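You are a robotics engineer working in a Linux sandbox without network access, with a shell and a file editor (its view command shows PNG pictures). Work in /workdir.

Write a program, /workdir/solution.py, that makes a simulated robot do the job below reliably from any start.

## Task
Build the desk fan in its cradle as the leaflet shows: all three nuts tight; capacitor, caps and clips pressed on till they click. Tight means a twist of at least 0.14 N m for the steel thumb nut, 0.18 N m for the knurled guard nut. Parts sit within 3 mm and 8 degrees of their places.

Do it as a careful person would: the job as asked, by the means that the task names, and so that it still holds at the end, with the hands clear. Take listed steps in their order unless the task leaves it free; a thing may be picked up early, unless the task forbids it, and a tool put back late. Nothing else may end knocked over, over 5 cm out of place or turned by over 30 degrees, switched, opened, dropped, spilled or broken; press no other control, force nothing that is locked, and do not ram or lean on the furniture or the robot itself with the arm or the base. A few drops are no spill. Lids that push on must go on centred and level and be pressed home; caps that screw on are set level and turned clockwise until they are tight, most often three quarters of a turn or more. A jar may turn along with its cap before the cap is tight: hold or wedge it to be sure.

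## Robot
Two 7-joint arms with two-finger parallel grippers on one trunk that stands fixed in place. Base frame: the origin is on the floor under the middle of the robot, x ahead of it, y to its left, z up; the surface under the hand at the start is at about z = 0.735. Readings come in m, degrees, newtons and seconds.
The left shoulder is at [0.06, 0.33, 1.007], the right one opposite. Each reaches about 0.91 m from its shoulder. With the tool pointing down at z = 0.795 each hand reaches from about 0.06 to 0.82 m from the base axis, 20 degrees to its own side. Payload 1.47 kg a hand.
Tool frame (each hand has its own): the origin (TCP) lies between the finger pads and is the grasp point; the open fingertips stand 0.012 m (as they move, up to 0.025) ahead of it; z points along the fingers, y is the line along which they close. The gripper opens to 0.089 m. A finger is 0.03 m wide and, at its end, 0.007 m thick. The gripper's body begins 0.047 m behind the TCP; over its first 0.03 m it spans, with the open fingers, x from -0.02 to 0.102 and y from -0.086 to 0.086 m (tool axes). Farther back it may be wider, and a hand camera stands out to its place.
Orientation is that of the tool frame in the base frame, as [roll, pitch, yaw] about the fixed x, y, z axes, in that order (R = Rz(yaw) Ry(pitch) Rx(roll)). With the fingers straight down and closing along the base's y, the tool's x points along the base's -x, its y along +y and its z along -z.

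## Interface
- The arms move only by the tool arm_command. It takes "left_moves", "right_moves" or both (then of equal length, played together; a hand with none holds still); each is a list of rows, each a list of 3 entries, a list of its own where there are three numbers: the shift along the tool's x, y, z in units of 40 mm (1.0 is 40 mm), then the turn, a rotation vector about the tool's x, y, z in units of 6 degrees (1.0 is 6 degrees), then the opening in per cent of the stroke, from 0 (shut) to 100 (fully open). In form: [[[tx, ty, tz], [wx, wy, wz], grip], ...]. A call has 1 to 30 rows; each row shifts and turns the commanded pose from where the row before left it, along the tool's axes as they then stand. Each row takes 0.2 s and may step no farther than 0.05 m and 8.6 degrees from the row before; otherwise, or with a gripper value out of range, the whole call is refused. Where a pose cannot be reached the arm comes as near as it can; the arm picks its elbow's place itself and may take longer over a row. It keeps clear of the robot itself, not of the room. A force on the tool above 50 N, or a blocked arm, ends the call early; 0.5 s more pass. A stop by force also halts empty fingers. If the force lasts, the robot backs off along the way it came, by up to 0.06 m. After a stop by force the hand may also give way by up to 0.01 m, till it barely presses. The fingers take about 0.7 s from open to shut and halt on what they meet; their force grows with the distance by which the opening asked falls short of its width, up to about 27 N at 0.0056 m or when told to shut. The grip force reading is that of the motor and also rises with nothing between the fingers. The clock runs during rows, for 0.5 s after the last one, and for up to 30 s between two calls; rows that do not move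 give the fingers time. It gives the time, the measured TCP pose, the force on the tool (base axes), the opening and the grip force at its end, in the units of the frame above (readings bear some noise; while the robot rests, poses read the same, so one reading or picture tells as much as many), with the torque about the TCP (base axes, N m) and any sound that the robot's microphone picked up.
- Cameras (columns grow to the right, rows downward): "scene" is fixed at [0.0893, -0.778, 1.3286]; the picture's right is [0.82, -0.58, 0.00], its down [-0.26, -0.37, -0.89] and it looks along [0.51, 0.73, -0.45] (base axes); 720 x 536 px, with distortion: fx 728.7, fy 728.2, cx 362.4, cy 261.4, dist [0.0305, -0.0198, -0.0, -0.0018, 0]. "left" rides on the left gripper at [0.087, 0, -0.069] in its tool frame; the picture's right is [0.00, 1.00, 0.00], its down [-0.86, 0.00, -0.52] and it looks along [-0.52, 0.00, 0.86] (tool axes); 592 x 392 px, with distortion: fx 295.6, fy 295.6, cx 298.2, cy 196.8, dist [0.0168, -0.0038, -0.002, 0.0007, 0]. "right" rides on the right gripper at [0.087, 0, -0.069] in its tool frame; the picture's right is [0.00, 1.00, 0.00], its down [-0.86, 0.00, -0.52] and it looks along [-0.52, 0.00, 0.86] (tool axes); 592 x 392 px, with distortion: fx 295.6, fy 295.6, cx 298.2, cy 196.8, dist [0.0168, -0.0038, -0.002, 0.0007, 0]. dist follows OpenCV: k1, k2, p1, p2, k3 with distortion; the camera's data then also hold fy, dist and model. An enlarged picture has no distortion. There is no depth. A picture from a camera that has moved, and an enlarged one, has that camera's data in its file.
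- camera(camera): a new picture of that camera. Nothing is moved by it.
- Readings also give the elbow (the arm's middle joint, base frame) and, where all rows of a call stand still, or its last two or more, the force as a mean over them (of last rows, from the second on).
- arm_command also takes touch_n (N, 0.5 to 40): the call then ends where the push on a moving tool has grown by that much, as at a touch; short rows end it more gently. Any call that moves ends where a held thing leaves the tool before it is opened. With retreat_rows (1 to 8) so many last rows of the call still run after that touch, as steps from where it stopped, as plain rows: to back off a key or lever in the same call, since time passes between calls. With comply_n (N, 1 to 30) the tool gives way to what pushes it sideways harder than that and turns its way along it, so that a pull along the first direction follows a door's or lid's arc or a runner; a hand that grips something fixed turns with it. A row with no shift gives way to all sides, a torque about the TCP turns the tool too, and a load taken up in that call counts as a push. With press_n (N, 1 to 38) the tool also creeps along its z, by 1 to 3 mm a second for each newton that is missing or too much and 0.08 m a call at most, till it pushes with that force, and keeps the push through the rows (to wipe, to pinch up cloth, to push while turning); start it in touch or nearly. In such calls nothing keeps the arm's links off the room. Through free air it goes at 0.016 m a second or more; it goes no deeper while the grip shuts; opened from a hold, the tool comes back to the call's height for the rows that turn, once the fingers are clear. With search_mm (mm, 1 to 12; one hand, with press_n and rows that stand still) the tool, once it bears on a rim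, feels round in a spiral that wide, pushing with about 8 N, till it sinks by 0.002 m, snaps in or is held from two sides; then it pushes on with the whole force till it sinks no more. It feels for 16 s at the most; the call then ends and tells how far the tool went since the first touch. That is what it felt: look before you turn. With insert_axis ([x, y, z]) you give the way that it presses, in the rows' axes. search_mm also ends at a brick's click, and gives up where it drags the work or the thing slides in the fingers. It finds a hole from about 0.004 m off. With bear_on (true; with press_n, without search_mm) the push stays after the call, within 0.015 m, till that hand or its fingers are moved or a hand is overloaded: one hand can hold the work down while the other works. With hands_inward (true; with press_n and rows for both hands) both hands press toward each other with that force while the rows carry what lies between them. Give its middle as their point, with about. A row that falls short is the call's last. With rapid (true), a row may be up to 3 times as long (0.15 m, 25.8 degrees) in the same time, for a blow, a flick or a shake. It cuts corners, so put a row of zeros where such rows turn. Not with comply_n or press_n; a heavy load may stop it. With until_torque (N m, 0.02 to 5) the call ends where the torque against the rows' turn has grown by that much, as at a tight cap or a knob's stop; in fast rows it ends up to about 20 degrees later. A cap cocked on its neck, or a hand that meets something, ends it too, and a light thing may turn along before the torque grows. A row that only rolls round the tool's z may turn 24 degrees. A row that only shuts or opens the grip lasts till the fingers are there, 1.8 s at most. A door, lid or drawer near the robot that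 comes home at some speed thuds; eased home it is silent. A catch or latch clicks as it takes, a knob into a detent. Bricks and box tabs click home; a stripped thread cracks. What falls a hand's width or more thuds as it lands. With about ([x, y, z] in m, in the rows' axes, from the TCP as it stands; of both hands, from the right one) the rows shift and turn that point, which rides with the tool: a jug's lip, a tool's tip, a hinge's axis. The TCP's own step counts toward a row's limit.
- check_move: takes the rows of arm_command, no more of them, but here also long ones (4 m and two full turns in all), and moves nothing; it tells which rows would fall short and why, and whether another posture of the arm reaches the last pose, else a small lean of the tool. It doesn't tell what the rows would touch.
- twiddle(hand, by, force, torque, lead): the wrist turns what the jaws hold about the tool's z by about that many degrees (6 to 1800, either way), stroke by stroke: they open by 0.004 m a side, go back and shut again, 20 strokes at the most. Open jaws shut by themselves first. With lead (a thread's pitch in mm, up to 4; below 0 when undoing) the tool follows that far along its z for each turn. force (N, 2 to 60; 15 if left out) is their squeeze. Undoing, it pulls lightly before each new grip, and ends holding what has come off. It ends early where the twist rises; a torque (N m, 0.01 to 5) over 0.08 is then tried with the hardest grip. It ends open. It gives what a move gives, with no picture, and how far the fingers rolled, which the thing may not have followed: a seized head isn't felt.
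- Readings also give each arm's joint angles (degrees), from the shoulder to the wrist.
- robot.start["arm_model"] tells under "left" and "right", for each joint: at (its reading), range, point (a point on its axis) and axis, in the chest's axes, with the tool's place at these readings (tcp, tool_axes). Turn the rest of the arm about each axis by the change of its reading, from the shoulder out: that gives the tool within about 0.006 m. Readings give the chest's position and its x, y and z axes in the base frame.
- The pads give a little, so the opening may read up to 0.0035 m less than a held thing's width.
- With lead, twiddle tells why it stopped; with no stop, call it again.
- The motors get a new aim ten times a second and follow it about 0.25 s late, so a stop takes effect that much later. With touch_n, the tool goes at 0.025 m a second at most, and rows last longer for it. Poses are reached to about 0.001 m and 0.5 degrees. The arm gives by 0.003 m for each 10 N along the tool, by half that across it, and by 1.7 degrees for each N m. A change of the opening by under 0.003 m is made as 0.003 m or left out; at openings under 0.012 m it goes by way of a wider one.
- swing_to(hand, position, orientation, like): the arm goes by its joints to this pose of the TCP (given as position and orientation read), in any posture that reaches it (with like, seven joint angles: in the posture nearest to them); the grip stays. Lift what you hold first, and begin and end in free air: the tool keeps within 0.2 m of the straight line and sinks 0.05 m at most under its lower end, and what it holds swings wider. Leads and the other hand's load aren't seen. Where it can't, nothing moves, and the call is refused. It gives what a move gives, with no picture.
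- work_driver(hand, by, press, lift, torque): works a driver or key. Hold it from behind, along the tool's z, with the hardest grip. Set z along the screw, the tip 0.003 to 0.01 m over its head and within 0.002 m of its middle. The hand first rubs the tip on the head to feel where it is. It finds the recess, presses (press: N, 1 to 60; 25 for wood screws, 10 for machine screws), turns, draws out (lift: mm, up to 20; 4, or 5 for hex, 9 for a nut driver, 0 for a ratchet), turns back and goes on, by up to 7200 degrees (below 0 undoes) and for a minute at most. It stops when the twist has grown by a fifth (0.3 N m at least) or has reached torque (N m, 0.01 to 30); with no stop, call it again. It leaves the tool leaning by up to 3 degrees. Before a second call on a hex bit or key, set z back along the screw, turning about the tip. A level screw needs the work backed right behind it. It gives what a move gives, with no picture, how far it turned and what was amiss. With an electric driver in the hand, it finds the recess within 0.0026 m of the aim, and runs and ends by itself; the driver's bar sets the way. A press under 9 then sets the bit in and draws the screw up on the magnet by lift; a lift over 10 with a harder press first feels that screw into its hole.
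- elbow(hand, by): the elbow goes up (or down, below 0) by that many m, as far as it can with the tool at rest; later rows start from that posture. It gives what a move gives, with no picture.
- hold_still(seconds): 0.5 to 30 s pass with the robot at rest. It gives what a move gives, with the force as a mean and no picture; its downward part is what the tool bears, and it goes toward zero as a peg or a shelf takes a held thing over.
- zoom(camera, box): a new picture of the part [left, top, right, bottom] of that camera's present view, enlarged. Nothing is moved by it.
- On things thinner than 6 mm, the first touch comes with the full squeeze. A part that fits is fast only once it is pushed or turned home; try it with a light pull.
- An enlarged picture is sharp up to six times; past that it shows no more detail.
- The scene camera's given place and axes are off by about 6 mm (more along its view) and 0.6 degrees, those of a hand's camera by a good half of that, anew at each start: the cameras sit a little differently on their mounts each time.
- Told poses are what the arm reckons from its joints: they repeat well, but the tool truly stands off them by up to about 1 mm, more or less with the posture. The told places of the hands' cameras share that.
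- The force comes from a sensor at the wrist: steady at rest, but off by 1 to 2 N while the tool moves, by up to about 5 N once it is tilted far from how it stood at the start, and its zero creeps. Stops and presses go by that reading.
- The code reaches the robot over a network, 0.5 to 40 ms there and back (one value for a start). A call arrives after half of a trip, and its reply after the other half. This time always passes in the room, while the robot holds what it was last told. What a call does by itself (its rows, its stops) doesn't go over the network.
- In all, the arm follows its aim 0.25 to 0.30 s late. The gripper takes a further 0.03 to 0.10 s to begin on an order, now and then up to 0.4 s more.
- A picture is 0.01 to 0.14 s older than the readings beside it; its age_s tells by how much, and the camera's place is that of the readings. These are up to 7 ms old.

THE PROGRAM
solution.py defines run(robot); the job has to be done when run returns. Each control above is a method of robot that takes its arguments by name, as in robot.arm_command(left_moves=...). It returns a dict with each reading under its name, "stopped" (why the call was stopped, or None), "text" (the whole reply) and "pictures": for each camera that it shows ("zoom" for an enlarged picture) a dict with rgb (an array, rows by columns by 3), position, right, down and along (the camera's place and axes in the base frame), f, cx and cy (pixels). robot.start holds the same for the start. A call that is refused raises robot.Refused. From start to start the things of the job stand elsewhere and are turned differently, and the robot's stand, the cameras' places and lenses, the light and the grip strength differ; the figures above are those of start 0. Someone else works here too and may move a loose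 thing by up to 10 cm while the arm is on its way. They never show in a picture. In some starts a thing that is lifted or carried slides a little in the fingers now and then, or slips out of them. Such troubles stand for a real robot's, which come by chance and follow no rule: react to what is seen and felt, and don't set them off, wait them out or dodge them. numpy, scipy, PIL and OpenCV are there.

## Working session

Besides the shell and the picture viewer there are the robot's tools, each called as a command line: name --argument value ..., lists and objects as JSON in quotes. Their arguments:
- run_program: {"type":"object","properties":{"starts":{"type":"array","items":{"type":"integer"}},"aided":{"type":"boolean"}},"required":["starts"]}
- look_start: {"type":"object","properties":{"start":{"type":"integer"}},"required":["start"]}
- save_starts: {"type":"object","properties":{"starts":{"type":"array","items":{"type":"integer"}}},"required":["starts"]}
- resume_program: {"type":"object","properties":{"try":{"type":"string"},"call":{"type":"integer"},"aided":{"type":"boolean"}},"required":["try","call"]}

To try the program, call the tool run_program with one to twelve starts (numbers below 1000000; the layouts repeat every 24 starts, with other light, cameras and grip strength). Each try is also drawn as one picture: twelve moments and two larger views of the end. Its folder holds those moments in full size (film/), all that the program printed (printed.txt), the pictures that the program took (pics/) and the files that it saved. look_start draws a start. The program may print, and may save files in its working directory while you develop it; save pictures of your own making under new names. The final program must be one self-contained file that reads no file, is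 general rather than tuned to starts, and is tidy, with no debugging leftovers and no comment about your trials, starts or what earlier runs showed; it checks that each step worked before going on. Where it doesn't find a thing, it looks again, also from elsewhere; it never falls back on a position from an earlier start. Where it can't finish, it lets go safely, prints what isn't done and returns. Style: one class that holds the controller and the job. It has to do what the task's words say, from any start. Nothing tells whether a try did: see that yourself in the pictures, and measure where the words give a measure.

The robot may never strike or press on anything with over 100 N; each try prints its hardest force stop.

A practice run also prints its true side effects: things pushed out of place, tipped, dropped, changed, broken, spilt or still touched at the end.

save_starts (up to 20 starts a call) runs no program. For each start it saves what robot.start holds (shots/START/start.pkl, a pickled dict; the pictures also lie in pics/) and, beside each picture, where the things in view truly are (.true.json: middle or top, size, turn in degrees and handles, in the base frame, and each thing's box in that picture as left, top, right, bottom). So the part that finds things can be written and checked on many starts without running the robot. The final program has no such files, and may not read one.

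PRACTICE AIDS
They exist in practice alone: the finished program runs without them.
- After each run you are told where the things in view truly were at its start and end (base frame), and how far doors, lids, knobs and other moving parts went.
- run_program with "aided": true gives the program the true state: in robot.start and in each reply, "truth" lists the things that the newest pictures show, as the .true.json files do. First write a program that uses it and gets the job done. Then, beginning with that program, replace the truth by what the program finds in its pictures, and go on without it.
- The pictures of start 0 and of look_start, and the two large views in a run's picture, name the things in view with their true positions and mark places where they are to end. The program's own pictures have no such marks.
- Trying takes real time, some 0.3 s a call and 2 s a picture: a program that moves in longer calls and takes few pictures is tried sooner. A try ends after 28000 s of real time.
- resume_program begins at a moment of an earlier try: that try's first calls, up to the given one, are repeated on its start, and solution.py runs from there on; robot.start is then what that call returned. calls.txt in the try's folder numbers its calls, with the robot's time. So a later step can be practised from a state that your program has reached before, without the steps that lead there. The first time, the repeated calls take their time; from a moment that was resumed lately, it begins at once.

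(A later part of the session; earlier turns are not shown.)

```bash
cd /workdir; cat src/d_parts*
```

```text
# ---------------------------------------------------------------- the parts

def tube(radius, height, bore, bevel=0.75):
    return solid(lathe([(radius, 0), (radius, height)], bore, bevel))


def cap(radius, shoulder, top_radius, height, bore, *more):
    return solid(lathe([(radius, 0), (radius, shoulder), (top_radius, height)]), hoop(bore, 0), *more)


def cradle_shape():
    studs = [lathe([(5.8, 21.7), (5.8, 41.3), (2.4, 41.3), (2.4, 85.4), (1.4, 87.9)], at=(x, 0)) for x in (-48, 48)]
    screws = [hoop(3.1, 17.1, (x, y)) for x in (-62, 62) for y in (-42, 58)]
    return solid(lathe([(27.7, 16), (27.7, 21.9)]), block(-55.6, 55.6, -7.5, 7.5, 16, 21.7),
                 lathe([(9.5, 21.9), (9.5, 27.3), (8.1, 28.1)]), block(-20.1, 20.1, 38.9, 61.1, 16, 22.5),
                 *studs, *screws, dict(skin=crate(-70, 70, -50, 65, 0, 16), boxes=[(-70, -50, 0, 70, 65, 15.9)]))


def stator_shape():
    body = lathe([(23.7, 0), (25.4, 2), (25.4, 8), (27.9, 8), (27.9, 28), (25.4, 28), (25.4, 34), (23.7, 36)], 20.6)
    ears = [lathe([(8.3, 8), (8.3, 28)], 2.9, 0.8, (x, 0)) for x in (-48, 48)]
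    return solid(body, *ears, *both_ways(26, 44, -6.9, 6.9, 8, 28))


def rotor_shape():
    return solid(lathe([(4, 0), (4, 12), (6, 12), (6, 18), (16.7, 18), (16.7, 20.8), (16.7, 35.5), (16.7, 38.3),
                        (3.9, 38.3), (3.9, 94), (3.1, 94), (3.1, 118.5), (2, 120)]))


def bell_shape():
    body = lathe([(27.9, 0), (27.9, 5), (12.8, 5), (12.8, 21), (19.6, 21), (19.6, 24), (9, 24), (9, 37.8),
                  (8, 39.3)], 4.2, 0.5)
    ears = [lathe([(8.3, 0), (8.3, 5)], 3.4, 0.6, (x, 0)) for x in (-48, 48)]
    return solid(body, *ears, *both_ways(26, 44, -6.9, 6.9, 0, 5), block(-13.4, 13.4, -6, 6, 24, 26))


def rear_guard_shape():
    pins = [lathe([(2.8, 28.9), (2.8, 42.4), (1.8, 44.4)], at=(x, 0)) for x in (-96, 96)]
    plate = lines(rectangle(-25.1, 25.1, -23.1, 23.1, 2.4) + rectangle(-13.65, 13.65, -9.43, 9.43, 2.4))
    return solid(lathe([(85.4, 17.4), (85.4, 29)], 81.8), plate, *pins, *both_ways(84, 105, -9, 9, 26, 28.9),
                 dict(skin=shell([(10, 0), (25, 0), (50, 4), (74, 11), (83, 19)])))


def front_guard_shape():
    ears = [lathe([(9, 0), (9, 2.7)], 3.5, 0.5, (x, 0)) for x in (-96.2, 96.2)]
    knob = lathe([(23.2, 25.5), (23.2, 28), (13.1, 28), (13.1, 37.2), (12, 38.7)])
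    return solid(lathe([(85.9, 0), (85.9, 9)], 82.2), knob, *ears,
                 dict(skin=shell([(23, 28), (47, 25.5), (74, 18), (84, 9)])))


def propeller_shape():
    outline = np.array([(12, -8.5), (49.5, -28.3), (60, -24.6), (70, -4), (70, 4), (60, 24.6), (49.5, 28.5), (12, 8.5)])
    outline = np.c_[outline, 8.8 - 0.225 * outline[:, 1]]
    inside = np.vstack([(1 - t) * outline[[0, -1]].mean(0) + t * lines(zip(outline, outline[1:]))["points"]
                        for t in np.linspace(0.1, 1, 10)])
    blades = [dict(lines(zip(blade, blade[1:])), skin=inside @ spin.T)
              for spin in (turn(angle * UP) for angle in (0, 120, 240)) for blade in [outline @ spin.T]]
    return solid(lathe([(13.9, 0), (13.9, 18)], 3.1, 0.5), *blades)


def resting(kind, table, tipped=(0, 0, 0)):
    """The pose of a part that lies on the table after a turn."""
    axes = turn(tipped)
    return frame((table - (kind.shape.skin @ axes.T)[:, 2].min()) * UP, axes)


def kind(name, shape, colour, spot, period=0, width=0, band=(0, 0), **more):
    """A sort of part. Its colour shows on the circle `spot` (radius, height) and it repeats every `period` degrees.

    It is pinched where it is `width` wide, on the `band` of heights, with the fingertips at the band's foot.
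    """
    spot = circle(*spot, spacing=8, least=12) if len(spot) == 2 else spot
    usual = dict(out=0.0, yaws=range(0, 360, 15), tilt=25, count=1, rests=[(0, 0, 0)])
    return Record(name=name, shape=shape, colour=colour, spot=spot * MM, period=period,
                  width=width * MM, band=np.multiply(band, MM), **{**usual, **more})


COLOURS = dict(  # hue (degrees), saturation, value
    steel=((0, 360), (0, 0.2), (0.3, 1)), white=((0, 360), (0, 0.24), (0.55, 1)), black=((0, 360), (0, 0.35), (0, 0.58)),
    grey=((0, 360), (0, 0.25), (0.15, 1)),
    red=((340, 372), (0.4, 1), (0.25, 1)), orange=((12, 38), (0.45, 1), (0.3, 1)), bronze=((17, 47), (0.4, 1), (0.15, 1)),
    wood=((22, 48), (0.2, 0.65), (0.4, 1)), yellow=((43, 66), (0.45, 1), (0.35, 1)),
    green=((95, 150), (0.3, 1), (0.2, 1)), blue=((185, 220), (0.22, 1), (0.4, 1)))

CRADLE = kind("cradle", cradle_shape(), "steel", (19, 21.9), 360)
STAND = kind("wooden stand", tube(22, 16, 4.3, 0), "wood", (14, 16))
BUSH = kind("bronze bush", tube(7, 12, 4.3), "bronze", (5.8, 11.5), 0, 14, (7.3, 12))
RING = kind("oil wick ring", tube(17, 8, 10.9, 0), "yellow", (14, 7), 0, 34, (1.5, 8))
STATOR = kind("stator", stator_shape(), "orange", (23, 35), 180, 55.8, (11, 28))
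ROTOR = kind("rotor", rotor_shape(), "grey", (9, 29), 0, 7.6, (66, 93), tilt=61, rests=[(0, 0, 0), (0, 90, 0)])
COLLAR = kind("thrust collar", tube(9, 10, 4.25), "red", (7, 9), 0, 18, (3, 10))
SLEEVE = kind("spacer sleeve", tube(6.3, 12, 3), "black", (4.5, 9), 0, 12.6, (2.5, 12), count=2)
BELL = kind("end bell", bell_shape(), "steel", (16.5, 23), 180, 18, (27.5, 38))
NUT = kind("thumb nut", solid(lathe([(6, 0), (6, 3), (9.8, 3), (9.8, 12)], 2.9, 0.75)), "steel", (6.7, 11), 0,
           20, (5, 12), tilt=0, count=2)
CAPACITOR = kind("capacitor", solid(block(-17, 17, -8, 8, 0, 26)), "black", crate(-12, 12, -4, 4, 5, 21, 9), 180, 34, (10, 26),
                 yaws=(90, 270), rests=[(90, 0, 0), (0, 0, 0)])
REAR_GUARD = kind("rear guard", rear_guard_shape(), "white", (19.5, 2), 180, 5, (21, 29), out=83 * MM)
GUARD_NUT = kind("guard nut", tube(17.6, 11, 9.4), "white", (13.5, 10), 0, 36, (2.5, 11), tilt=0)
PROPELLER = kind("propeller", propeller_shape(), "blue", (9, 16), 120, 28, (12.8, 18))
SPINNER = kind("spinner cap", cap(11, 12.5, 9, 14.7, 3.2), "orange", (6, 10), 0, 22, (3, 12.5))
FRONT_GUARD = kind("front guard", front_guard_shape(), "white", (17, 27), 180, 26.2, (29.5, 37.5))
CLIP = kind("guard clip", cap(7.1, 13.4, 5.5, 15.8, 3), "green", (4, 11), 0, 14.2, (4, 13.4), count=2)
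BADGE = kind("badge cap", cap(19, 12, 17, 14, 13.3, hoop(11, 14.3)), "blue", (15.5, 12), 0, 38, (2.5, 12))
LOOSE = [REAR_GUARD, FRONT_GUARD, PROPELLER, STATOR, BELL, STAND, BADGE, GUARD_NUT, RING, SPINNER, COLLAR, CLIP,
         ROTOR, BUSH, NUT, CAPACITOR, SLEEVE]


def step(kind, seat, entry, yaw=0, host=CRADLE, release=None, finish=None):
    """One part's place in the cradle. Its base meets its peg or hole on `host` at the height `entry`."""
    return Record(kind=kind, seat=upright(np.multiply(seat, MM), yaw), entry=entry * MM, host=host,
                  release=(release or seat[2]) * MM, finish=finish)


JOB = [
    step(BUSH, (0, 0, 21.5), 28),
    step(RING, (0, 0, 21.5), 34),
    step(STATOR, (0, 0, 32.3), 80),
    step(ROTOR, (0, 0, 21.5), 69),
    step(COLLAR, (0, 0, 60), 142, host=ROTOR, release=73),
    step(SLEEVE, (48, 0, 60.3), 88),
    step(SLEEVE, (-48, 0, 60.3), 88),
    step(BELL, (0, 0, 72.3), 142, host=ROTOR),
    step(NUT, (48, 0, 77.3), 88, release=83, finish=0.14),
    step(NUT, (-48, 0, 77.3), 88, release=83, finish=0.14),
    step(CAPACITOR, (0, 50, 16), 23, finish="click"),
    step(REAR_GUARD, (0, 0, 96.3), 142),
    step(GUARD_NUT, (0, 0, 98.8), 142, release=109, finish=0.18),
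    step(PROPELLER, (0, 0, 115.5), 142, yaw=180, host=ROTOR),
    step(SPINNER, (0, 0, 133.5), 142, host=ROTOR, finish="click"),
    step(FRONT_GUARD, (0, 0, 125.3), 150, host=REAR_GUARD),
    step(CLIP, (96, 0, 128), 141, host=REAR_GUARD, finish="click"),
    step(CLIP, (-96, 0, 128), 141, host=REAR_GUARD, finish="click"),
    step(BADGE, (0, 0, 153.3), 164, host=FRONT_GUARD, finish="click"),
]

# Room kept free of the hands, in the cradle's frame: the leaflet behind it and the neighbours' things at both sides.
LEAFLET = crate(-215, 215, 0, 0, 0, 290, 10) @ turn([18, 0, 0]).T + [0, -203, 0]
NEIGHBOURS = [(-620, -425, -220, -5, 0, 140), (-620, -440, -5, 150, 0, 40), (432, 620, -20, 240, 0, 30)]
KEEP_OUT = MM * np.vstack([LEAFLET] + [crate(*box, 10) for box in NEIGHBOURS])


def fouls(kind, grip, opening):
    """Whether the hand would meet the part elsewhere than with its pads."""
    skin = apply(inverse(grip), kind.shape.skin)
    return (box_distance(hand_boxes(min(opening, kind.width + 2.5 * MM)), skin).min() == 0
            or box_distance(hand_boxes(opening), skin).min() < 0.3 * MM
            or box_distance(hand_boxes(kind.width)[10:], skin).min() < 3 * MM)


def pinches(kind, final):
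    """Ways to pinch a part, the soundest first; only some of them do for its final place.

    Each has the tool's poses in the part's frame, one for each side that it may come from.
    """
    ways, spins = [], np.array([upright((0, 0, 0), yaw) for yaw in kind.yaws])
    floors = [kind.band[0]] + ([] if final or kind.band[0] > 0.011 else [1.5 * MM, -4 * MM, -9 * MM])
    for tilt, offset, floor, out in product(range(-96, 97, 12), (0, -4, 4, -8, 8, -12, 12), floors, {kind.out, -kind.out}):
        if final and (abs(tilt) > kind.tilt or offset and not kind.tilt):
            continue
        axes, tip = tool_axes(0, tilt), tip_reach(kind.width)
        grip = frame((offset * MM, out, floor + PAD * abs(axes[2, 0])) - tip * axes[:, 2], axes)
        line = apply(inverse(grip), np.outer(np.arange(max(floor, 0), kind.band[1], 0.5 * MM), UP))
        contact = np.sum((np.abs(line[:, 0]) < PAD - 3.5 * MM) & (line[:, 2] < tip)) / 2
        if contact >= 3:
            cost = abs(tilt) / 12 + abs(offset) / 6 + 8 / contact + max(-floor / MM, 0) + (floor != floors[0])
            ways.append(Record(cost=cost, tilt=tilt, offset=offset, floor=floor, grips=spins @ grip))
    return sorted(ways, key=lambda way: way.cost)
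```

```bash
cd /workdir; cat src/e_vision* src/f_control*
```

```text
# ---------------------------------------------------------------- seeing

MARGIN = 250


def camera_pose(shot):
    return frame(shot["position"], Rotation.from_matrix(np.c_[shot["right"], shot["down"], shot["along"]]).as_matrix())


def develop(shot, hand, tool, width):
    """A picture with what is needed to measure in it; `told` is its camera's pose before calibration."""
    rgb, told = np.asarray(shot["rgb"], np.float32), camera_pose(shot)
    return Record(hand=hand, tool=tool, fingers=finger_shape(width), told=told, pose=told, rgb=rgb,
                  focal=shot["f"], centre=np.array([shot["cx"], shot["cy"]]), size=np.array(rgb.shape[1::-1]),
                  tone=cv2.GaussianBlur(16 * np.sqrt(rgb + 4), (0, 0), 1.0), slopes=None, masks={})


def project(picture, points):
    local = apply(inverse(picture.pose), points)
    return local[..., :2] / np.maximum(local[..., 2:], 1e-6) * picture.focal + picture.centre


def unproject(picture, pixel, height):
    """The point at a height that a pixel shows."""
    eye, ray = picture.pose[:3, 3], picture.pose[:3, :3] @ np.r_[(pixel - picture.centre) / picture.focal, 1]
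    return eye + ray * (height - eye[2]) / min(ray[2], -0.05)


def scale(picture, point):
    """Pixels for each mm at a point."""
    return picture.focal * MM / max(apply(inverse(picture.pose), point)[2], 0.03)


def in_view(picture, points, others=(), border=3):
    """Which points lie in the picture and are hidden neither by the fingers nor by the other things."""
    pixels = project(picture, points)
    seen = np.all((pixels > border) & (pixels < picture.size - 1 - border), axis=1)
    for shape, pose in [(picture.fingers, picture.tool)] + [(other.kind.shape, other.pose) for other in others]:
        back = inverse(pose)
        seen[seen] = ~hidden(shape, apply(back, points[seen]), apply(back, picture.pose[:3, 3]))
    return seen


def outline(picture, shape, pose, others=(), clip=True, thin=1):
    """The visible edge points of a shape, their pixels and the normals there."""
    points, tangents = edges(shape, apply(inverse(pose), picture.pose[:3, 3]), thin)
    points, tangents = apply(pose, points), tangents @ pose[:3, :3].T
    pixels = project(picture, points)
    along = project(picture, points + MM * tangents) - pixels
    length = np.linalg.norm(along, axis=1)
    keep = length > 0.25 * scale(picture, pose[:3, 3])
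    if clip:
        keep &= in_view(picture, points, others)
    return points[keep], pixels[keep], along[keep, ::-1] * [1, -1] / length[keep, None]


def sample(image, pixels):
    pixels = np.asarray(pixels, np.float32)
    return cv2.remap(image, pixels[..., 0], pixels[..., 1], cv2.INTER_LINEAR, borderMode=cv2.BORDER_REPLICATE)


def nearest_edges(picture, pixels, normals, spread):
    """For each pixel, how far along its normal the likeliest edge lies, and a weight from 0 to 1."""
    steps = np.arange(-int(2.5 * spread) - 3, int(2.5 * spread) + 4)
    line = pixels[:, None] + steps[:, None] * normals[:, None]
    tone = sum(sample(picture.tone, line + side * normals[:, None, ::-1] * [1, -1]) for side in (-1.5, 0, 1.5)) / 3
    slope = np.linalg.norm(tone[:, 2:] - tone[:, :-2], axis=2) / 2
    before, here, after = slope[:, :-2], slope[:, 1:-1], slope[:, 2:]
    offset = steps[2:-2] + np.clip((before - after) / np.minimum(before - 2 * here + after, -1e-6) / 2, -0.5, 0.5)
    weight = (here >= before) * (here > after) * (here > 2) * here / (here + 8) * np.exp(-(offset / spread) ** 2 / 2)
    best = np.arange(len(pixels)), weight.argmax(1)
    return offset[best], weight[best]


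def edge_equations(picture, shape, pose, spread, others, pivot):
    """Weighted misses of a shape's edges (mm) and their slopes by the shape's and by the camera's pose."""
    points, pixels, normals = outline(picture, shape, pose, others)
    if len(points) < 5:
        return np.zeros(0), np.zeros((0, 12)), np.zeros(0)
    magnify = scale(picture, pivot)
    offset, weight = nearest_edges(picture, pixels, normals, max(spread * magnify, 0.9))
    local = apply(inverse(picture.pose), points)
    by_local = np.c_[normals, -np.sum(normals * local[:, :2], axis=1) / local[:, 2]] * picture.focal / local[:, 2:]
    by_point = by_local @ picture.pose[:3, :3].T
    slopes = np.c_[by_point * MM, np.radians(np.cross(points - pivot, by_point)),
                   -by_local * MM, -np.radians(np.cross(local, by_local))]
    trust = np.sqrt(weight) / np.hypot(1.5, 0.8 * magnify)
    return offset * trust, slopes * trust[:, None], weight


def fit(pictures, shape, pose, freedom, reach=3.0, others=(), axes=np.eye(3), pivot=None, mount_freedom=None):
    """Moves a shape till its edges lie on those in the pictures, which may start `reach` mm off.

    `freedom` is how far it may shift (mm) and turn (degrees) along `axes`. With `mount_freedom` the pictures'
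    camera may shift and turn on its mount too. Returns the pose and how well the edges are borne out (0 to 1).
    """
    sigma = np.r_[freedom, np.zeros(6) if mount_freedom is None else mount_freedom] + 1e-4
    pivot = apply(pose, shape.middle) if pivot is None else pivot
    start, total, support = pose, np.zeros(12), 0.0
    mount = inverse(pictures[0].told) @ pictures[0].pose
    for spread in [*np.geomspace(reach, 0.35, int(4 + 2.5 * np.log(reach / 0.35))), 0.35]:
        parts = [edge_equations(picture, shape, pose, spread, others, pivot + axes @ total[:3] * MM)
                 for picture in pictures]
        misses, slopes, weights = (np.concatenate(column) for column in zip(*parts))
        support = weights.sum() / (len(weights) + 10)
        slopes[:, :3], slopes[:, 3:6] = slopes[:, :3] @ axes, slopes[:, 3:6] @ axes
        total += np.linalg.solve(slopes.T @ slopes + np.diag(sigma ** -2), slopes.T @ misses - total / sigma ** 2)
        pose = shifted(turned(start, axes @ total[3:6], pivot), axes @ total[:3] * MM)
        if mount_freedom is not None:
            for picture in pictures:
                picture.pose = picture.told @ mount @ frame(total[6:9] * MM, turn(total[9:]))
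    return pose, support


def colour_mask(picture, colour):
    if colour not in picture.masks:
        hsv = cv2.cvtColor(cv2.GaussianBlur(picture.rgb, (0, 0), 0.7) / 255, cv2.COLOR_RGB2HSV)
        hue, saturation, value = cv2.split(hsv)
        (hue0, hue1), (saturation0, saturation1), (value0, value1) = COLOURS[colour]
        mask = (((hue - hue0) % 360 <= hue1 - hue0) & (saturation >= saturation0) & (saturation <= saturation1)
                & (value >= value0) & (value <= value1))
        mat = (hue > 75) & (hue < 175) & (saturation > 0.16) & (value > 0.22) & (colour != "green")
        picture.masks[colour] = (mask & ~mat).astype(np.float32)
    return picture.masks[colour]


def colour_share(pictures, kind, pose, others=()):
    """How much of what is seen of a part's spot has the part's colour."""
    spot, right, count = apply(pose, kind.spot), 0.0, 0
    for picture in pictures:
        seen = in_view(picture, spot, others)
        right += sample(colour_mask(picture, kind.colour), project(picture, spot)[None])[0] @ seen
        count += seen.sum()
    return right / max(count, 4)


def slope_maps(picture):
    """How strongly an edge with each of twelve normals shows at each pixel."""
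    if picture.slopes is None:
        dx, dy = (cv2.Sobel(picture.tone, -1, *order, scale=1 / 8) for order in ((1, 0), (0, 1)))
        slopes = np.array([np.linalg.norm(dx * np.cos(angle) + dy * np.sin(angle), axis=2)
                           for angle in np.arange(12) * np.pi / 12], np.float32)
        slopes = np.maximum(slopes - np.roll(slopes, 6, 0) - 1, 0)
        picture.slopes = np.pad((255 * slopes / (slopes + 8)).astype(np.uint8), [(0, 0)] + [(MARGIN, MARGIN + 1)] * 2)
    return picture.slopes


def foreground(picture, magnify):
    """Where the picture differs from what surrounds it."""
    if "foreground" not in picture.masks:
        small = cv2.resize(picture.tone, None, fx=0.25, fy=0.25, interpolation=cv2.INTER_AREA).astype(np.uint8)
        ground = cv2.resize(cv2.medianBlur(small, 2 * int(12 * magnify) + 1), picture.size.tolist())
        picture.masks["foreground"] = np.linalg.norm(picture.tone - ground, axis=2) > 14
    return picture.masks["foreground"]


def colour_patches(picture, kind, rest):
    """Groups of pixels on which the middle of a resting part's spot might lie."""
    spot = apply(rest, kind.spot)
    magnify = scale(picture, unproject(picture, picture.size / 2, spot[:, 2].mean()))
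    radii = np.linalg.norm((spot - spot.mean(0))[:, :2], axis=1) / MM * magnify
    half = int(radii.max()) + 2
    out = np.hypot(*np.mgrid[-half:half + 1, -half:half + 1])
    kernel = sum(np.abs(out - radius) < 0.8 for radius in radii).astype(np.float32)
    mask = colour_mask(picture, kind.colour) * foreground(picture, magnify)
    likely = cv2.filter2D(mask, -1, kernel / kernel.sum()) > (0.7 if abs(rest[2, 2]) > 0.99 else 0.55)
    labels = cv2.connectedComponents(cv2.dilate(likely.astype(np.uint8), np.ones((5, 5))))[1]
    stride = max(1, round(1.3 * magnify))
    pixels = np.argwhere(labels[::stride, ::stride])[:, ::-1] * stride
    keys = labels[pixels[:, 1], pixels[:, 0]]
    for key in np.unique(keys):
        patch = pixels[keys == key]
        tiles = (patch - patch.min(0)) // int(50 * magnify) @ [1, 1000]
        yield from (patch[tiles == tile] for tile in np.unique(tiles))


def best_match(picture, kind, rest, patch, yaws):
    """The score and pose of a resting part whose spot lies in the patch, over all of the yaws."""
    middle, anchor, maps = apply(rest, kind.spot).mean(0), patch.mean(0), slope_maps(picture)
    place, best = unproject(picture, anchor, middle[2]), (-1,)
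    for yaw in yaws:
        pose = shifted(turned(rest, yaw * UP, middle), place - middle)
        _, pixels, normals = outline(picture, kind.shape, pose, clip=False, thin=1 + len(kind.shape.points) // 250)
        bins = np.round(np.arctan2(normals[:, 1], normals[:, 0]) * 12 / np.pi).astype(int) % 12
        at = np.clip(np.round(pixels - anchor).astype(int), -MARGIN, MARGIN) + MARGIN
        offsets = np.ravel_multi_index((bins, at[:, 1], at[:, 0]), maps.shape)
        scores = maps.ravel()[(patch @ [1, maps.shape[2]])[:, None] + offsets].mean(1) / 255
        if scores.max() > best[0]:
            best = scores.max(), shifted(pose, unproject(picture, patch[scores.argmax()], middle[2]) - place)
    return best


def search(picture, kind, rest, allowed, most=4):
    """Poses in which a part, resting like `rest` and turned any way, fits the picture; the best come first."""
    height = apply(rest, kind.spot)[:, 2].mean()
    period = max(kind.period, 1) if abs(rest[2, 2]) > 0.99 else 360
    patches = [patch for patch in colour_patches(picture, kind, rest)
               if allowed(unproject(picture, patch.mean(0), height))]
    rough = sorted(((*best_match(picture, kind, rest, patch, np.arange(0, period, 15)), patch) for patch in patches),
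                   key=lambda match: -match[0])[:most]
    yaws = np.arange(0, period, np.degrees(min(3 * MM / kind.shape.radius, 0.25)))
    fine = [best_match(picture, kind, rest, patch, yaws) for score, _, patch in rough if score > 0.1]
    return [pose for score, pose in sorted(fine, key=lambda match: -match[0]) if score > 0.15]


HANDS = ("left", "right")
TABLE = 0.735
SIDE = dict(left=1, right=-1)
VIEWS = ([(0.36, 0.24), (0.56, 0.3), (0.74, 0.27), (0.52, 0), (0.36, -0.24), (0.56, -0.3), (0.74, -0.27), (0.72, -0.02)],
         [(0.3, 0), (0.45, 0.36), (0.68, 0.38), (0.66, 0.12), (0.45, -0.1), (0.45, -0.38), (0.68, -0.38), (0.73, -0.14)])


class FanBuilder:
    """The controller of both arms, what it knows of the bench, and the job."""

    def __init__(self, robot):
        self.robot = robot
        self.models = robot.start["arm_model"]
        self.chest = frame(robot.start["chest position"], np.transpose(robot.start["chest axes"]))
        self.shoulder = {hand: apply(self.chest, self.models[hand]["point"][0]) for hand in HANDS}
        self.lens = {hand: robot.start["pictures"][hand] for hand in HANDS}
        self.mount = {hand: np.eye(4) for hand in HANDS}
        self.offset = {hand: np.zeros(3) for hand in HANDS}
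        self.bias = {hand: (camera_pose(self.lens[hand]) @ inverse(CAMERA))[:3, 3] - robot.start[hand + "_position"]
                     for hand in HANDS}
        self.reading, self.tool = None, {}
        self.note(robot.start)
        self.aim = dict(self.tool)
        self.opening = dict.fromkeys(HANDS, STROKE)
        self.table, self.cradle, self.things = TABLE, None, []
        self.load = dict.fromkeys(HANDS)
        self.working = None

    # ------------------------------------------------------------ moving

    def note(self, reading):
        self.reading = reading
        for hand in HANDS:
            axes = Rotation.from_euler("xyz", reading[hand + "_orientation"], degrees=True).as_matrix()
            self.tool[hand] = frame(reading[hand + "_position"] + self.bias[hand] + self.offset[hand], axes)

    def width(self, hand):
        return self.reading[hand + "_width"]

    def force(self, hand):
        return np.array(self.reading.get(hand + "_mean force", self.reading[hand + "_contact_force"]))

    def posture(self, hand, tool):
        if stretch(self.shoulder[hand], tool) > ARM_LENGTH:
            return None
        return solve_arm(self.models[hand], inverse(self.chest) @ tool)

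    def play(self, hand, rows, **options):
        """Moves through rows, each a tool pose or an opening; returns why it stopped early, or None."""
        while rows:
            start, steps = self.aim[hand], []
            for row in rows[:30]:
                before = self.aim[hand]
                (self.aim if np.ndim(row) else self.opening)[hand] = row
                step = inverse(before) @ self.aim[hand]
                steps.append([(step[:3, 3] / 0.04).tolist(), (rotation_vector(step) / 6).tolist(),
                              float(np.clip(100 * self.opening[hand] / STROKE, 0, 100))])
            self.note(self.robot.arm_command(**{hand + "_moves": steps}, **options))
            rows, end, here, stopped = rows[30:], self.aim[hand], self.tool[hand], self.reading["stopped"]
            if "search_mm" in options:
                self.aim[hand] = frame(here[:3, 3], end[:3, :3])
            elif "press_n" in options:
                self.aim[hand] = shifted(end, (here - end)[2, 3] * UP)
            elif stopped:
                self.aim[hand] = nearest_between(start, end, here)
            if np.linalg.norm(difference(self.aim[hand], here)) > 7:
                self.aim[hand] = here
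            if stopped:
                return stopped
        return None

    def line(self, hand, start, goal, step=0.04, angle=7.0):
        """Poses along a straight line on which the last joint stays within its range."""
        shoulder = self.shoulder[hand]
        (swing0, azimuth0), (swing1, _) = attitude(start), attitude(goal)
        spin = (wrist_turn(shoulder, goal) - wrist_turn(shoulder, start)
                + wrap(bearing(wrist_line(shoulder, goal)) - bearing(wrist_line(shoulder, start))))
        if abs(wrap(spin)) < 12:
            spin = wrap(spin)
        way = goal[:3, 3] - start[:3, 3]
        count = int(max(np.linalg.norm(way) / step, (abs(spin) + np.linalg.norm(swing1 - swing0)) / angle)) + 1
        return [frame(start[:3, 3] + t * way, turn(swing0 + t * (swing1 - swing0)) @ tool_axes(azimuth0 + t * spin))
                for t in np.arange(1, count + 1) / count]

    def move(self, hand, goal, step=0.04, rest=0, **options):
        return self.play(hand, self.line(hand, self.aim[hand], goal, step) + [goal] * rest, **options)

    def swing(self, hand, goal):
        """Goes by the joints into the elbow-up posture for a pose; tells whether it could."""
        angles = self.posture(hand, goal)
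        if angles is None:
            return False
        try:
            self.note(self.robot.swing_to(
                hand=hand, position=(goal[:3, 3] - self.bias[hand] - self.offset[hand]).tolist(), like=angles.tolist(),
                orientation=Rotation.from_matrix(goal[:3, :3]).as_euler("xyz", degrees=True).tolist()))
        except self.robot.Refused:
            return False
        arrived = np.linalg.norm((self.tool[hand] - goal)[:3, 3]) < 5 * MM and not self.reading["stopped"]
        self.aim[hand] = goal if arrived else self.tool[hand]
        return arrived


    def obstacles(self, without=None):
        clouds = [apply(thing.pose, thing.kind.shape.skin) for thing in self.things if thing is not without]
        return np.vstack(clouds + [apply(self.cradle.pose, KEEP_OUT)])

    def lifts(self, hand, poses):
        """How much each pose has to be raised to keep the hand and its load well above everything."""
        load = self.load[hand]
        body = hand_skin(self.opening[hand] if load is None else load.kind.width)
        if load:
            body = np.vstack([body, apply(load.held, load.kind.shape.skin[::3])])

        def cells(points):
            return tuple(np.clip((points[:, :2] + (0, 0.75)) // 0.005, 0, 299).astype(int).T)

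        cloud, heights = self.obstacles(load), np.full((300, 300), self.table, np.float32)
        np.maximum.at(heights, cells(cloud), cloud[:, 2])
        heights = cv2.dilate(heights, np.ones((7, 7))) + 0.02
        return np.array([max(0, (heights[cells(points)] - points[:, 2]).max())
                         for points in (apply(pose, body) for pose in poses)])

    def travel(self, hand, goal):
        """Goes up, across and down to a pose, clear of all that is known."""
        start = self.aim[hand]
        poses = [start] + self.line(hand, start, goal, step=0.02)
        heights = np.array([pose[2, 3] for pose in poses]) + self.lifts(hand, poses)
        heights = maximum_filter1d(heights, 3)
        heights = np.minimum(np.maximum.accumulate(heights), np.maximum.accumulate(heights[::-1])[::-1])
        path = [start]
        for pose in [shifted(pose, (height - pose[2, 3]) * UP) for pose, height in zip(poses, heights)] + [goal]:
            inward = -heading(bearing(wrist_line(self.shoulder[hand], pose)))
            pose = shifted(pose, max(stretch(self.shoulder[hand], pose) - ARM_LENGTH - 2 * MM, 0) * inward)
            path += self.line(hand, path[-1], pose, step=0.03, angle=8)
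        if self.play(hand, path[1:] + self.line(hand, path[-1], goal)) or np.linalg.norm((self.tool[hand] - goal)[:3, 3]) > 4 * MM:
            raise RuntimeError(f"the {hand} hand did not get where it was sent")

    def take_turn(self, hand):
        """Parks the other hand, and gives this one its elbow-up posture back."""
        if self.working not in (None, hand):
            self.park(self.working)
        self.working = hand
        if abs(self.reading[hand + "_joint angles"][2]) > 12:
            high = shifted(self.aim[hand], (self.lifts(hand, [self.aim[hand]])[0] + 0.04) * UP)
            if self.posture(hand, high) is not None:
                self.move(hand, high)
                self.swing(hand, high)

    def park(self, hand):
        home = frame([0.33, 0.40 * SIDE[hand], 1.06], tool_axes(0))
        if self.cradle:
            self.travel(hand, home)
        self.swing(hand, home)
        self.working = None
```

```bash
cd /workdir; cat src/g_look* src/h_plan*
```

```text
    # ------------------------------------------------------------ looking

    def picture(self, hand, box):
        shot = self.robot.zoom(camera=hand, box=[int(side) for side in box])["pictures"]["zoom"]
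        told = shifted(camera_pose(shot), self.offset[hand])
        self.tool[hand] = told @ inverse(CAMERA)
        picture = develop(shot, hand, self.tool[hand], self.width(hand))
        picture.told = told
        picture.pose = picture.told @ self.mount[hand]
        return picture

    def look(self, hand, point, radius):
        """An enlarged picture of all that lies within a radius of a point."""
        lens = self.lens[hand]
        local = apply(inverse(self.tool[hand] @ CAMERA @ self.mount[hand]), point)
        size = np.array(lens["rgb"].shape[1::-1])
        half = np.minimum(max(1.15 * lens["f"] * radius / local[2], 33) * np.array([1.25, 1]), size / 2)
        middle = np.clip(local[:2] / local[2] * lens["f"] + (lens["cx"], lens["cy"]), half, size - half)
        return self.picture(hand, np.round(np.r_[middle - half, middle + half]))

    def look_at(self, hand, kind, pose):
        return self.look(hand, apply(pose, kind.shape.middle), max(kind.shape.radius + 0.01, 0.03))

    def survey(self, places):
        """Pictures from high above places on the bench."""
        pictures, axes = [], tool_axes(0, -20)
        for hand in HANDS:
            for x, y in places:
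                goal = frame((x, y, self.table + 0.4) - axes @ CAMERA[:3, 3], axes)
                if (y >= 0) != (hand == "left") or self.posture(hand, goal) is None:
                    continue
                if self.cradle:
                    self.take_turn(hand)
                    self.travel(hand, goal)
                else:
                    self.swing(hand, goal)
                pictures += [self.picture(hand, (left, 0, left + 300, 250)) for left in (30, 262)]
            if not self.cradle:
                self.park(hand)
        return pictures

    def on_bench(self, point):
        if not self.cradle:
            return 0.35 < point[0] < 0.85 and abs(point[1]) < 0.3
        x, y, _ = apply(inverse(self.cradle.pose), point) / MM
        return (-520 < x < 480 and (-200 if abs(x) < 220 else -300) < y < 390
                and not any(x0 < x < x1 and y0 < y < y1 for x0, x1, y0, y1, _, _ in NEIGHBOURS))

    def find(self, pictures, kind, rests, known):
        """The things of a kind that the pictures show apart from the known ones, the likeliest first."""
        clouds = np.vstack([np.zeros((1, 3))] + [apply(thing.pose, thing.kind.shape.skin) for thing in known])
        tree, sightings = cKDTree(clouds), []

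        def free(picture, point):
            sight = point + np.outer(np.linspace(-0.1, 0.4, 70), picture.pose[:3, 3] - point)
            return self.on_bench(point) and tree.query(sight, distance_upper_bound=5 * MM)[0].min() > 5 * MM

        for picture, rest in product(pictures, rests):
            for pose in search(picture, kind, resting(kind, self.table, rest), lambda point: free(picture, point)):
                pose, support = fit([picture], kind.shape, pose, [4, 4, 0.7, 0, 0, 4], 2, known)
                seen = len(outline(picture, kind.shape, pose, known)[0])
                whole = len(outline(picture, kind.shape, pose, clip=False)[0])
                score = support * min(seen / whole / 0.8, 1) * colour_share([picture], kind, pose, known)
                if free(picture, apply(pose, kind.spot).mean(0)):
                    sightings.append(Record(kind=kind, pose=pose, score=score, seated=False))
        found = []
        for thing in sorted(sightings, key=lambda thing: -thing.score):
            middles = [apply(other.pose, kind.shape.middle) for other in found + [thing]]
            if thing.score > 0.25 and all(np.linalg.norm(other - middles[-1]) > 1.3 * kind.shape.radius for other in middles[:-1]):
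                found.append(thing)
        return found

    def calibrate(self, hand):
        """Looks at the cradle from all round, to learn how the camera sits and where this arm has the cradle."""
        middle, pictures = apply(self.cradle.pose, (0, 0, 0.035)), []
        outward = bearing(middle - self.shoulder[hand])
        for azimuth, tilt in ((-140, -15), (-80, 8), (-40, -31), (0, 8), (40, -31), (80, 8), (140, -15)):
            axes = tool_axes(outward + azimuth, tilt)
            goal = frame(middle - axes @ apply(CAMERA, 0.25 * UP), axes)
            if self.posture(hand, goal) is not None and not self.lifts(hand, [goal])[0]:
                self.take_turn(hand)
                self.travel(hand, goal)
                pictures.append(self.look(hand, middle, 0.08))
        pose = self.cradle.pose
        for reach in (9, 3):
            pose, support = fit(pictures, CRADLE.shape, pose, [9, 9, 3, 0, 0, 2], reach, mount_freedom=[4] * 3 + [0.4] * 3)
        if support < 0.3:
            raise RuntimeError(f"the {hand} camera could not be calibrated on the cradle")
        self.mount[hand] = inverse(pictures[0].told) @ pictures[0].pose
        return pose

    def get_bearings(self):
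        """Finds the cradle, makes both arms agree on its place, and finds the parts."""
        for hand in HANDS:
            self.park(hand)
        pictures = self.survey(VIEWS[0])
        found = self.find(pictures, CRADLE, CRADLE.rests, [])
        if not found:
            found = self.find(self.survey(VIEWS[1]), CRADLE, CRADLE.rests, [])
        if not found:
            raise RuntimeError("the cradle was not found")
        self.cradle = found[0]
        self.cradle.seated, self.things = True, [self.cradle]
        seen = {hand: self.calibrate(hand) for hand in HANDS}
        self.cradle.pose = shifted(seen["left"], (seen["right"] - seen["left"])[:3, 3] / 2)
        self.table = self.cradle.pose[2, 3]
        for hand in HANDS:
            self.offset[hand] = (self.cradle.pose - seen[hand])[:3, 3]
            self.aim[hand] = shifted(self.aim[hand], self.offset[hand])
        self.note(self.reading)
        for picture in pictures:
            picture.pose = shifted(picture.told, self.offset[picture.hand]) @ self.mount[picture.hand]
        self.take_stock(pictures)

    def take_stock(self, pictures):
        """Replaces what is known of the loose things by what the pictures show."""
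        self.things = [thing for thing in self.things if thing.seated]
        for kind in LOOSE:
            missing = kind.count - sum(thing.kind is kind for thing in self.things)
            if missing:
                self.things += self.find(pictures, kind, kind.rests, self.things)[:missing]

    # ------------------------------------------------------------ planning

    def strain(self, hand, tools, rise):
        """What each tool pose, and the one `rise` above it, asks of an arm; infinite where out of reach."""
        shoulder = self.shoulder[hand]
        length = np.maximum(stretch(shoulder, tools), stretch(shoulder, shifted(tools, rise * UP)))
        twist = np.abs(wrap(bearing(tools[:, :3, 1]) + 90 - bearing(wrist_line(shoulder, tools))))
        across = np.maximum(-SIDE[hand] * tools[:, 1, 3], 0)
        fine = ((length < ARM_LENGTH) & (twist < 158) & (across < 0.22)
                & (np.abs(tools[:, 2, 1]) < 0.2) & (tools[:, 2, 2] < -0.45))
        return np.where(fine, np.maximum(length - 0.6, 0) * 30 + (twist / 160) ** 2 + 5 * across, np.inf)

    def crowding(self, tool, kind, opening, cloud):
        """What it costs to come down to a pose among the obstacles; infinite where the hand would touch them."""
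        boxes = np.vstack([hand_boxes(kind.width)[:2], hand_boxes(opening)])
        middles, halves = apply(tool, boxes[:, :3] + boxes[:, 3:]) / 2 + tool[:3, 3] / 2, (boxes[:, 3:] - boxes[:, :3]) / 2
        low, high = (middles + sign * halves @ np.abs(tool[:3, :3].T) for sign in (-1, 1))
        if low[:4, 2].min() < self.table + MM or low[4:, 2].min() < self.table + 4 * MM:
            return np.inf
        cloud = cloud[np.all((cloud > low.min(0) - 0.007) & (cloud < high.max(0) + 0.007), axis=1)]
        gaps = np.full(len(boxes), 0.01)
        for rise in (0, 0.015, 0.04, 0.08):
            cloud = cloud[cloud[:, 2] > low[:, 2].min() + rise - 0.007]
            gaps = np.minimum(gaps, box_distance(boxes, apply(inverse(tool), cloud - rise * UP)))
            if gaps[:4].min() < 0.6 * MM or gaps[4:].min() < 2 * MM:
                return np.inf
        return (max(5 * MM - gaps[:4].min(), 0) + max(7 * MM - gaps[4:].min(), 0)) / (2 * MM)

    def plan(self, thing, start, goal, rise=None):
        """The cheapest way to take a thing from one pose to another, or None.

        With `rise` the goal is its final place, which it has to enter from that much higher.
        """
        kind, cloud, best = thing.kind, self.obstacles(thing), Record(cost=np.inf)
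        clouds = [cloud[np.linalg.norm(cloud - pose[:3, 3], axis=1) < 0.3] for pose in (start, goal)]
        matching = np.subtract.outer(kind.yaws, kind.yaws) % (kind.period or 1) == 0
        limit = np.inf
        for way in pinches(kind, rise is not None):
            if way.cost > min(best.cost, limit):
                break
            end = shifted(goal, max(-way.floor + 1.5 * MM, 0) * (way.floor < 0) * UP)
            tools = start @ way.grips, end @ way.grips
            strains = {hand: (self.strain(hand, tools[0], 0.05), self.strain(hand, tools[1], rise or 0.03)) for hand in HANDS}
            for gap in (5 * MM, 2.5 * MM):
                opening = kind.width + 2 * gap

                @cache
                def crowd(side, index):
                    cost = self.crowding(tools[side][index], kind, opening, clouds[side])
                    return np.inf if cost == np.inf or not side and fouls(kind, way.grips[index], opening) else cost

                for hand, (taking, placing) in strains.items():
                    costs = np.add.outer(taking, placing) + way.cost + (gap < 4 * MM) + 0.3 * (hand != self.working)
                    for cost, a, b in sorted((costs[a, b], a, b) for a, b in np.argwhere(matching & (costs < best.cost))):
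                        cost += crowd(0, a) if cost < best.cost else 0
                        cost += crowd(1, b) if cost < best.cost else 0
                        if cost < best.cost and all(self.posture(hand, tool) is not None for tool in (tools[0][a], tools[1][b])):
                            best = Record(cost=cost, hand=hand, way=way, grip=way.grips[a], opening=opening,
                                          goal=tools[1][b] @ inverse(way.grips[a]))
                            limit = min(limit, way.cost + 2.5)
        return best if best.cost < np.inf else None

    def free_spots(self, thing):
        """Places on the bench, well within reach, where a thing can be set down; the roomiest first."""
        tree = cKDTree(self.obstacles(thing)[:, :2])
        spots = np.array(list(product(np.arange(0.34, 0.64, 0.02), np.arange(-0.3, 0.31, 0.02))))
        room = np.minimum(tree.query(spots)[0] - thing.kind.shape.radius, 0.06)
        merit = room - 0.05 * np.linalg.norm(spots - (0.48, thing.pose[1, 3] / 2), axis=1)
        return [np.r_[spots[k], 0] for k in np.argsort(-merit)[:30:6] if room[k] > 0.005]

    def plan_relay(self, thing, goal, rise):
        """A way to set a thing down where it can be taken to its goal, or at least nearer to standing."""
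        kind = thing.kind
        for spot in self.free_spots(thing):
            if kind is ROTOR and slant(thing.pose) > 45:
                rests = [upright(spot, yaw) @ resting(kind, self.table, (0, 90, 0)) for yaw in range(0, 360, 45)]
            else:
                rests = [upright(spot + self.table * UP, bearing(goal[:3, 0]) + yaw) for yaw in (0, 45, -45, 90)]
            for rest in rests[:None if kind.period or kind is ROTOR else 1]:
                plan = self.plan(thing, thing.pose, rest)
                if plan and self.plan(thing, rest, goal, rise):
                    return plan
        return None
```

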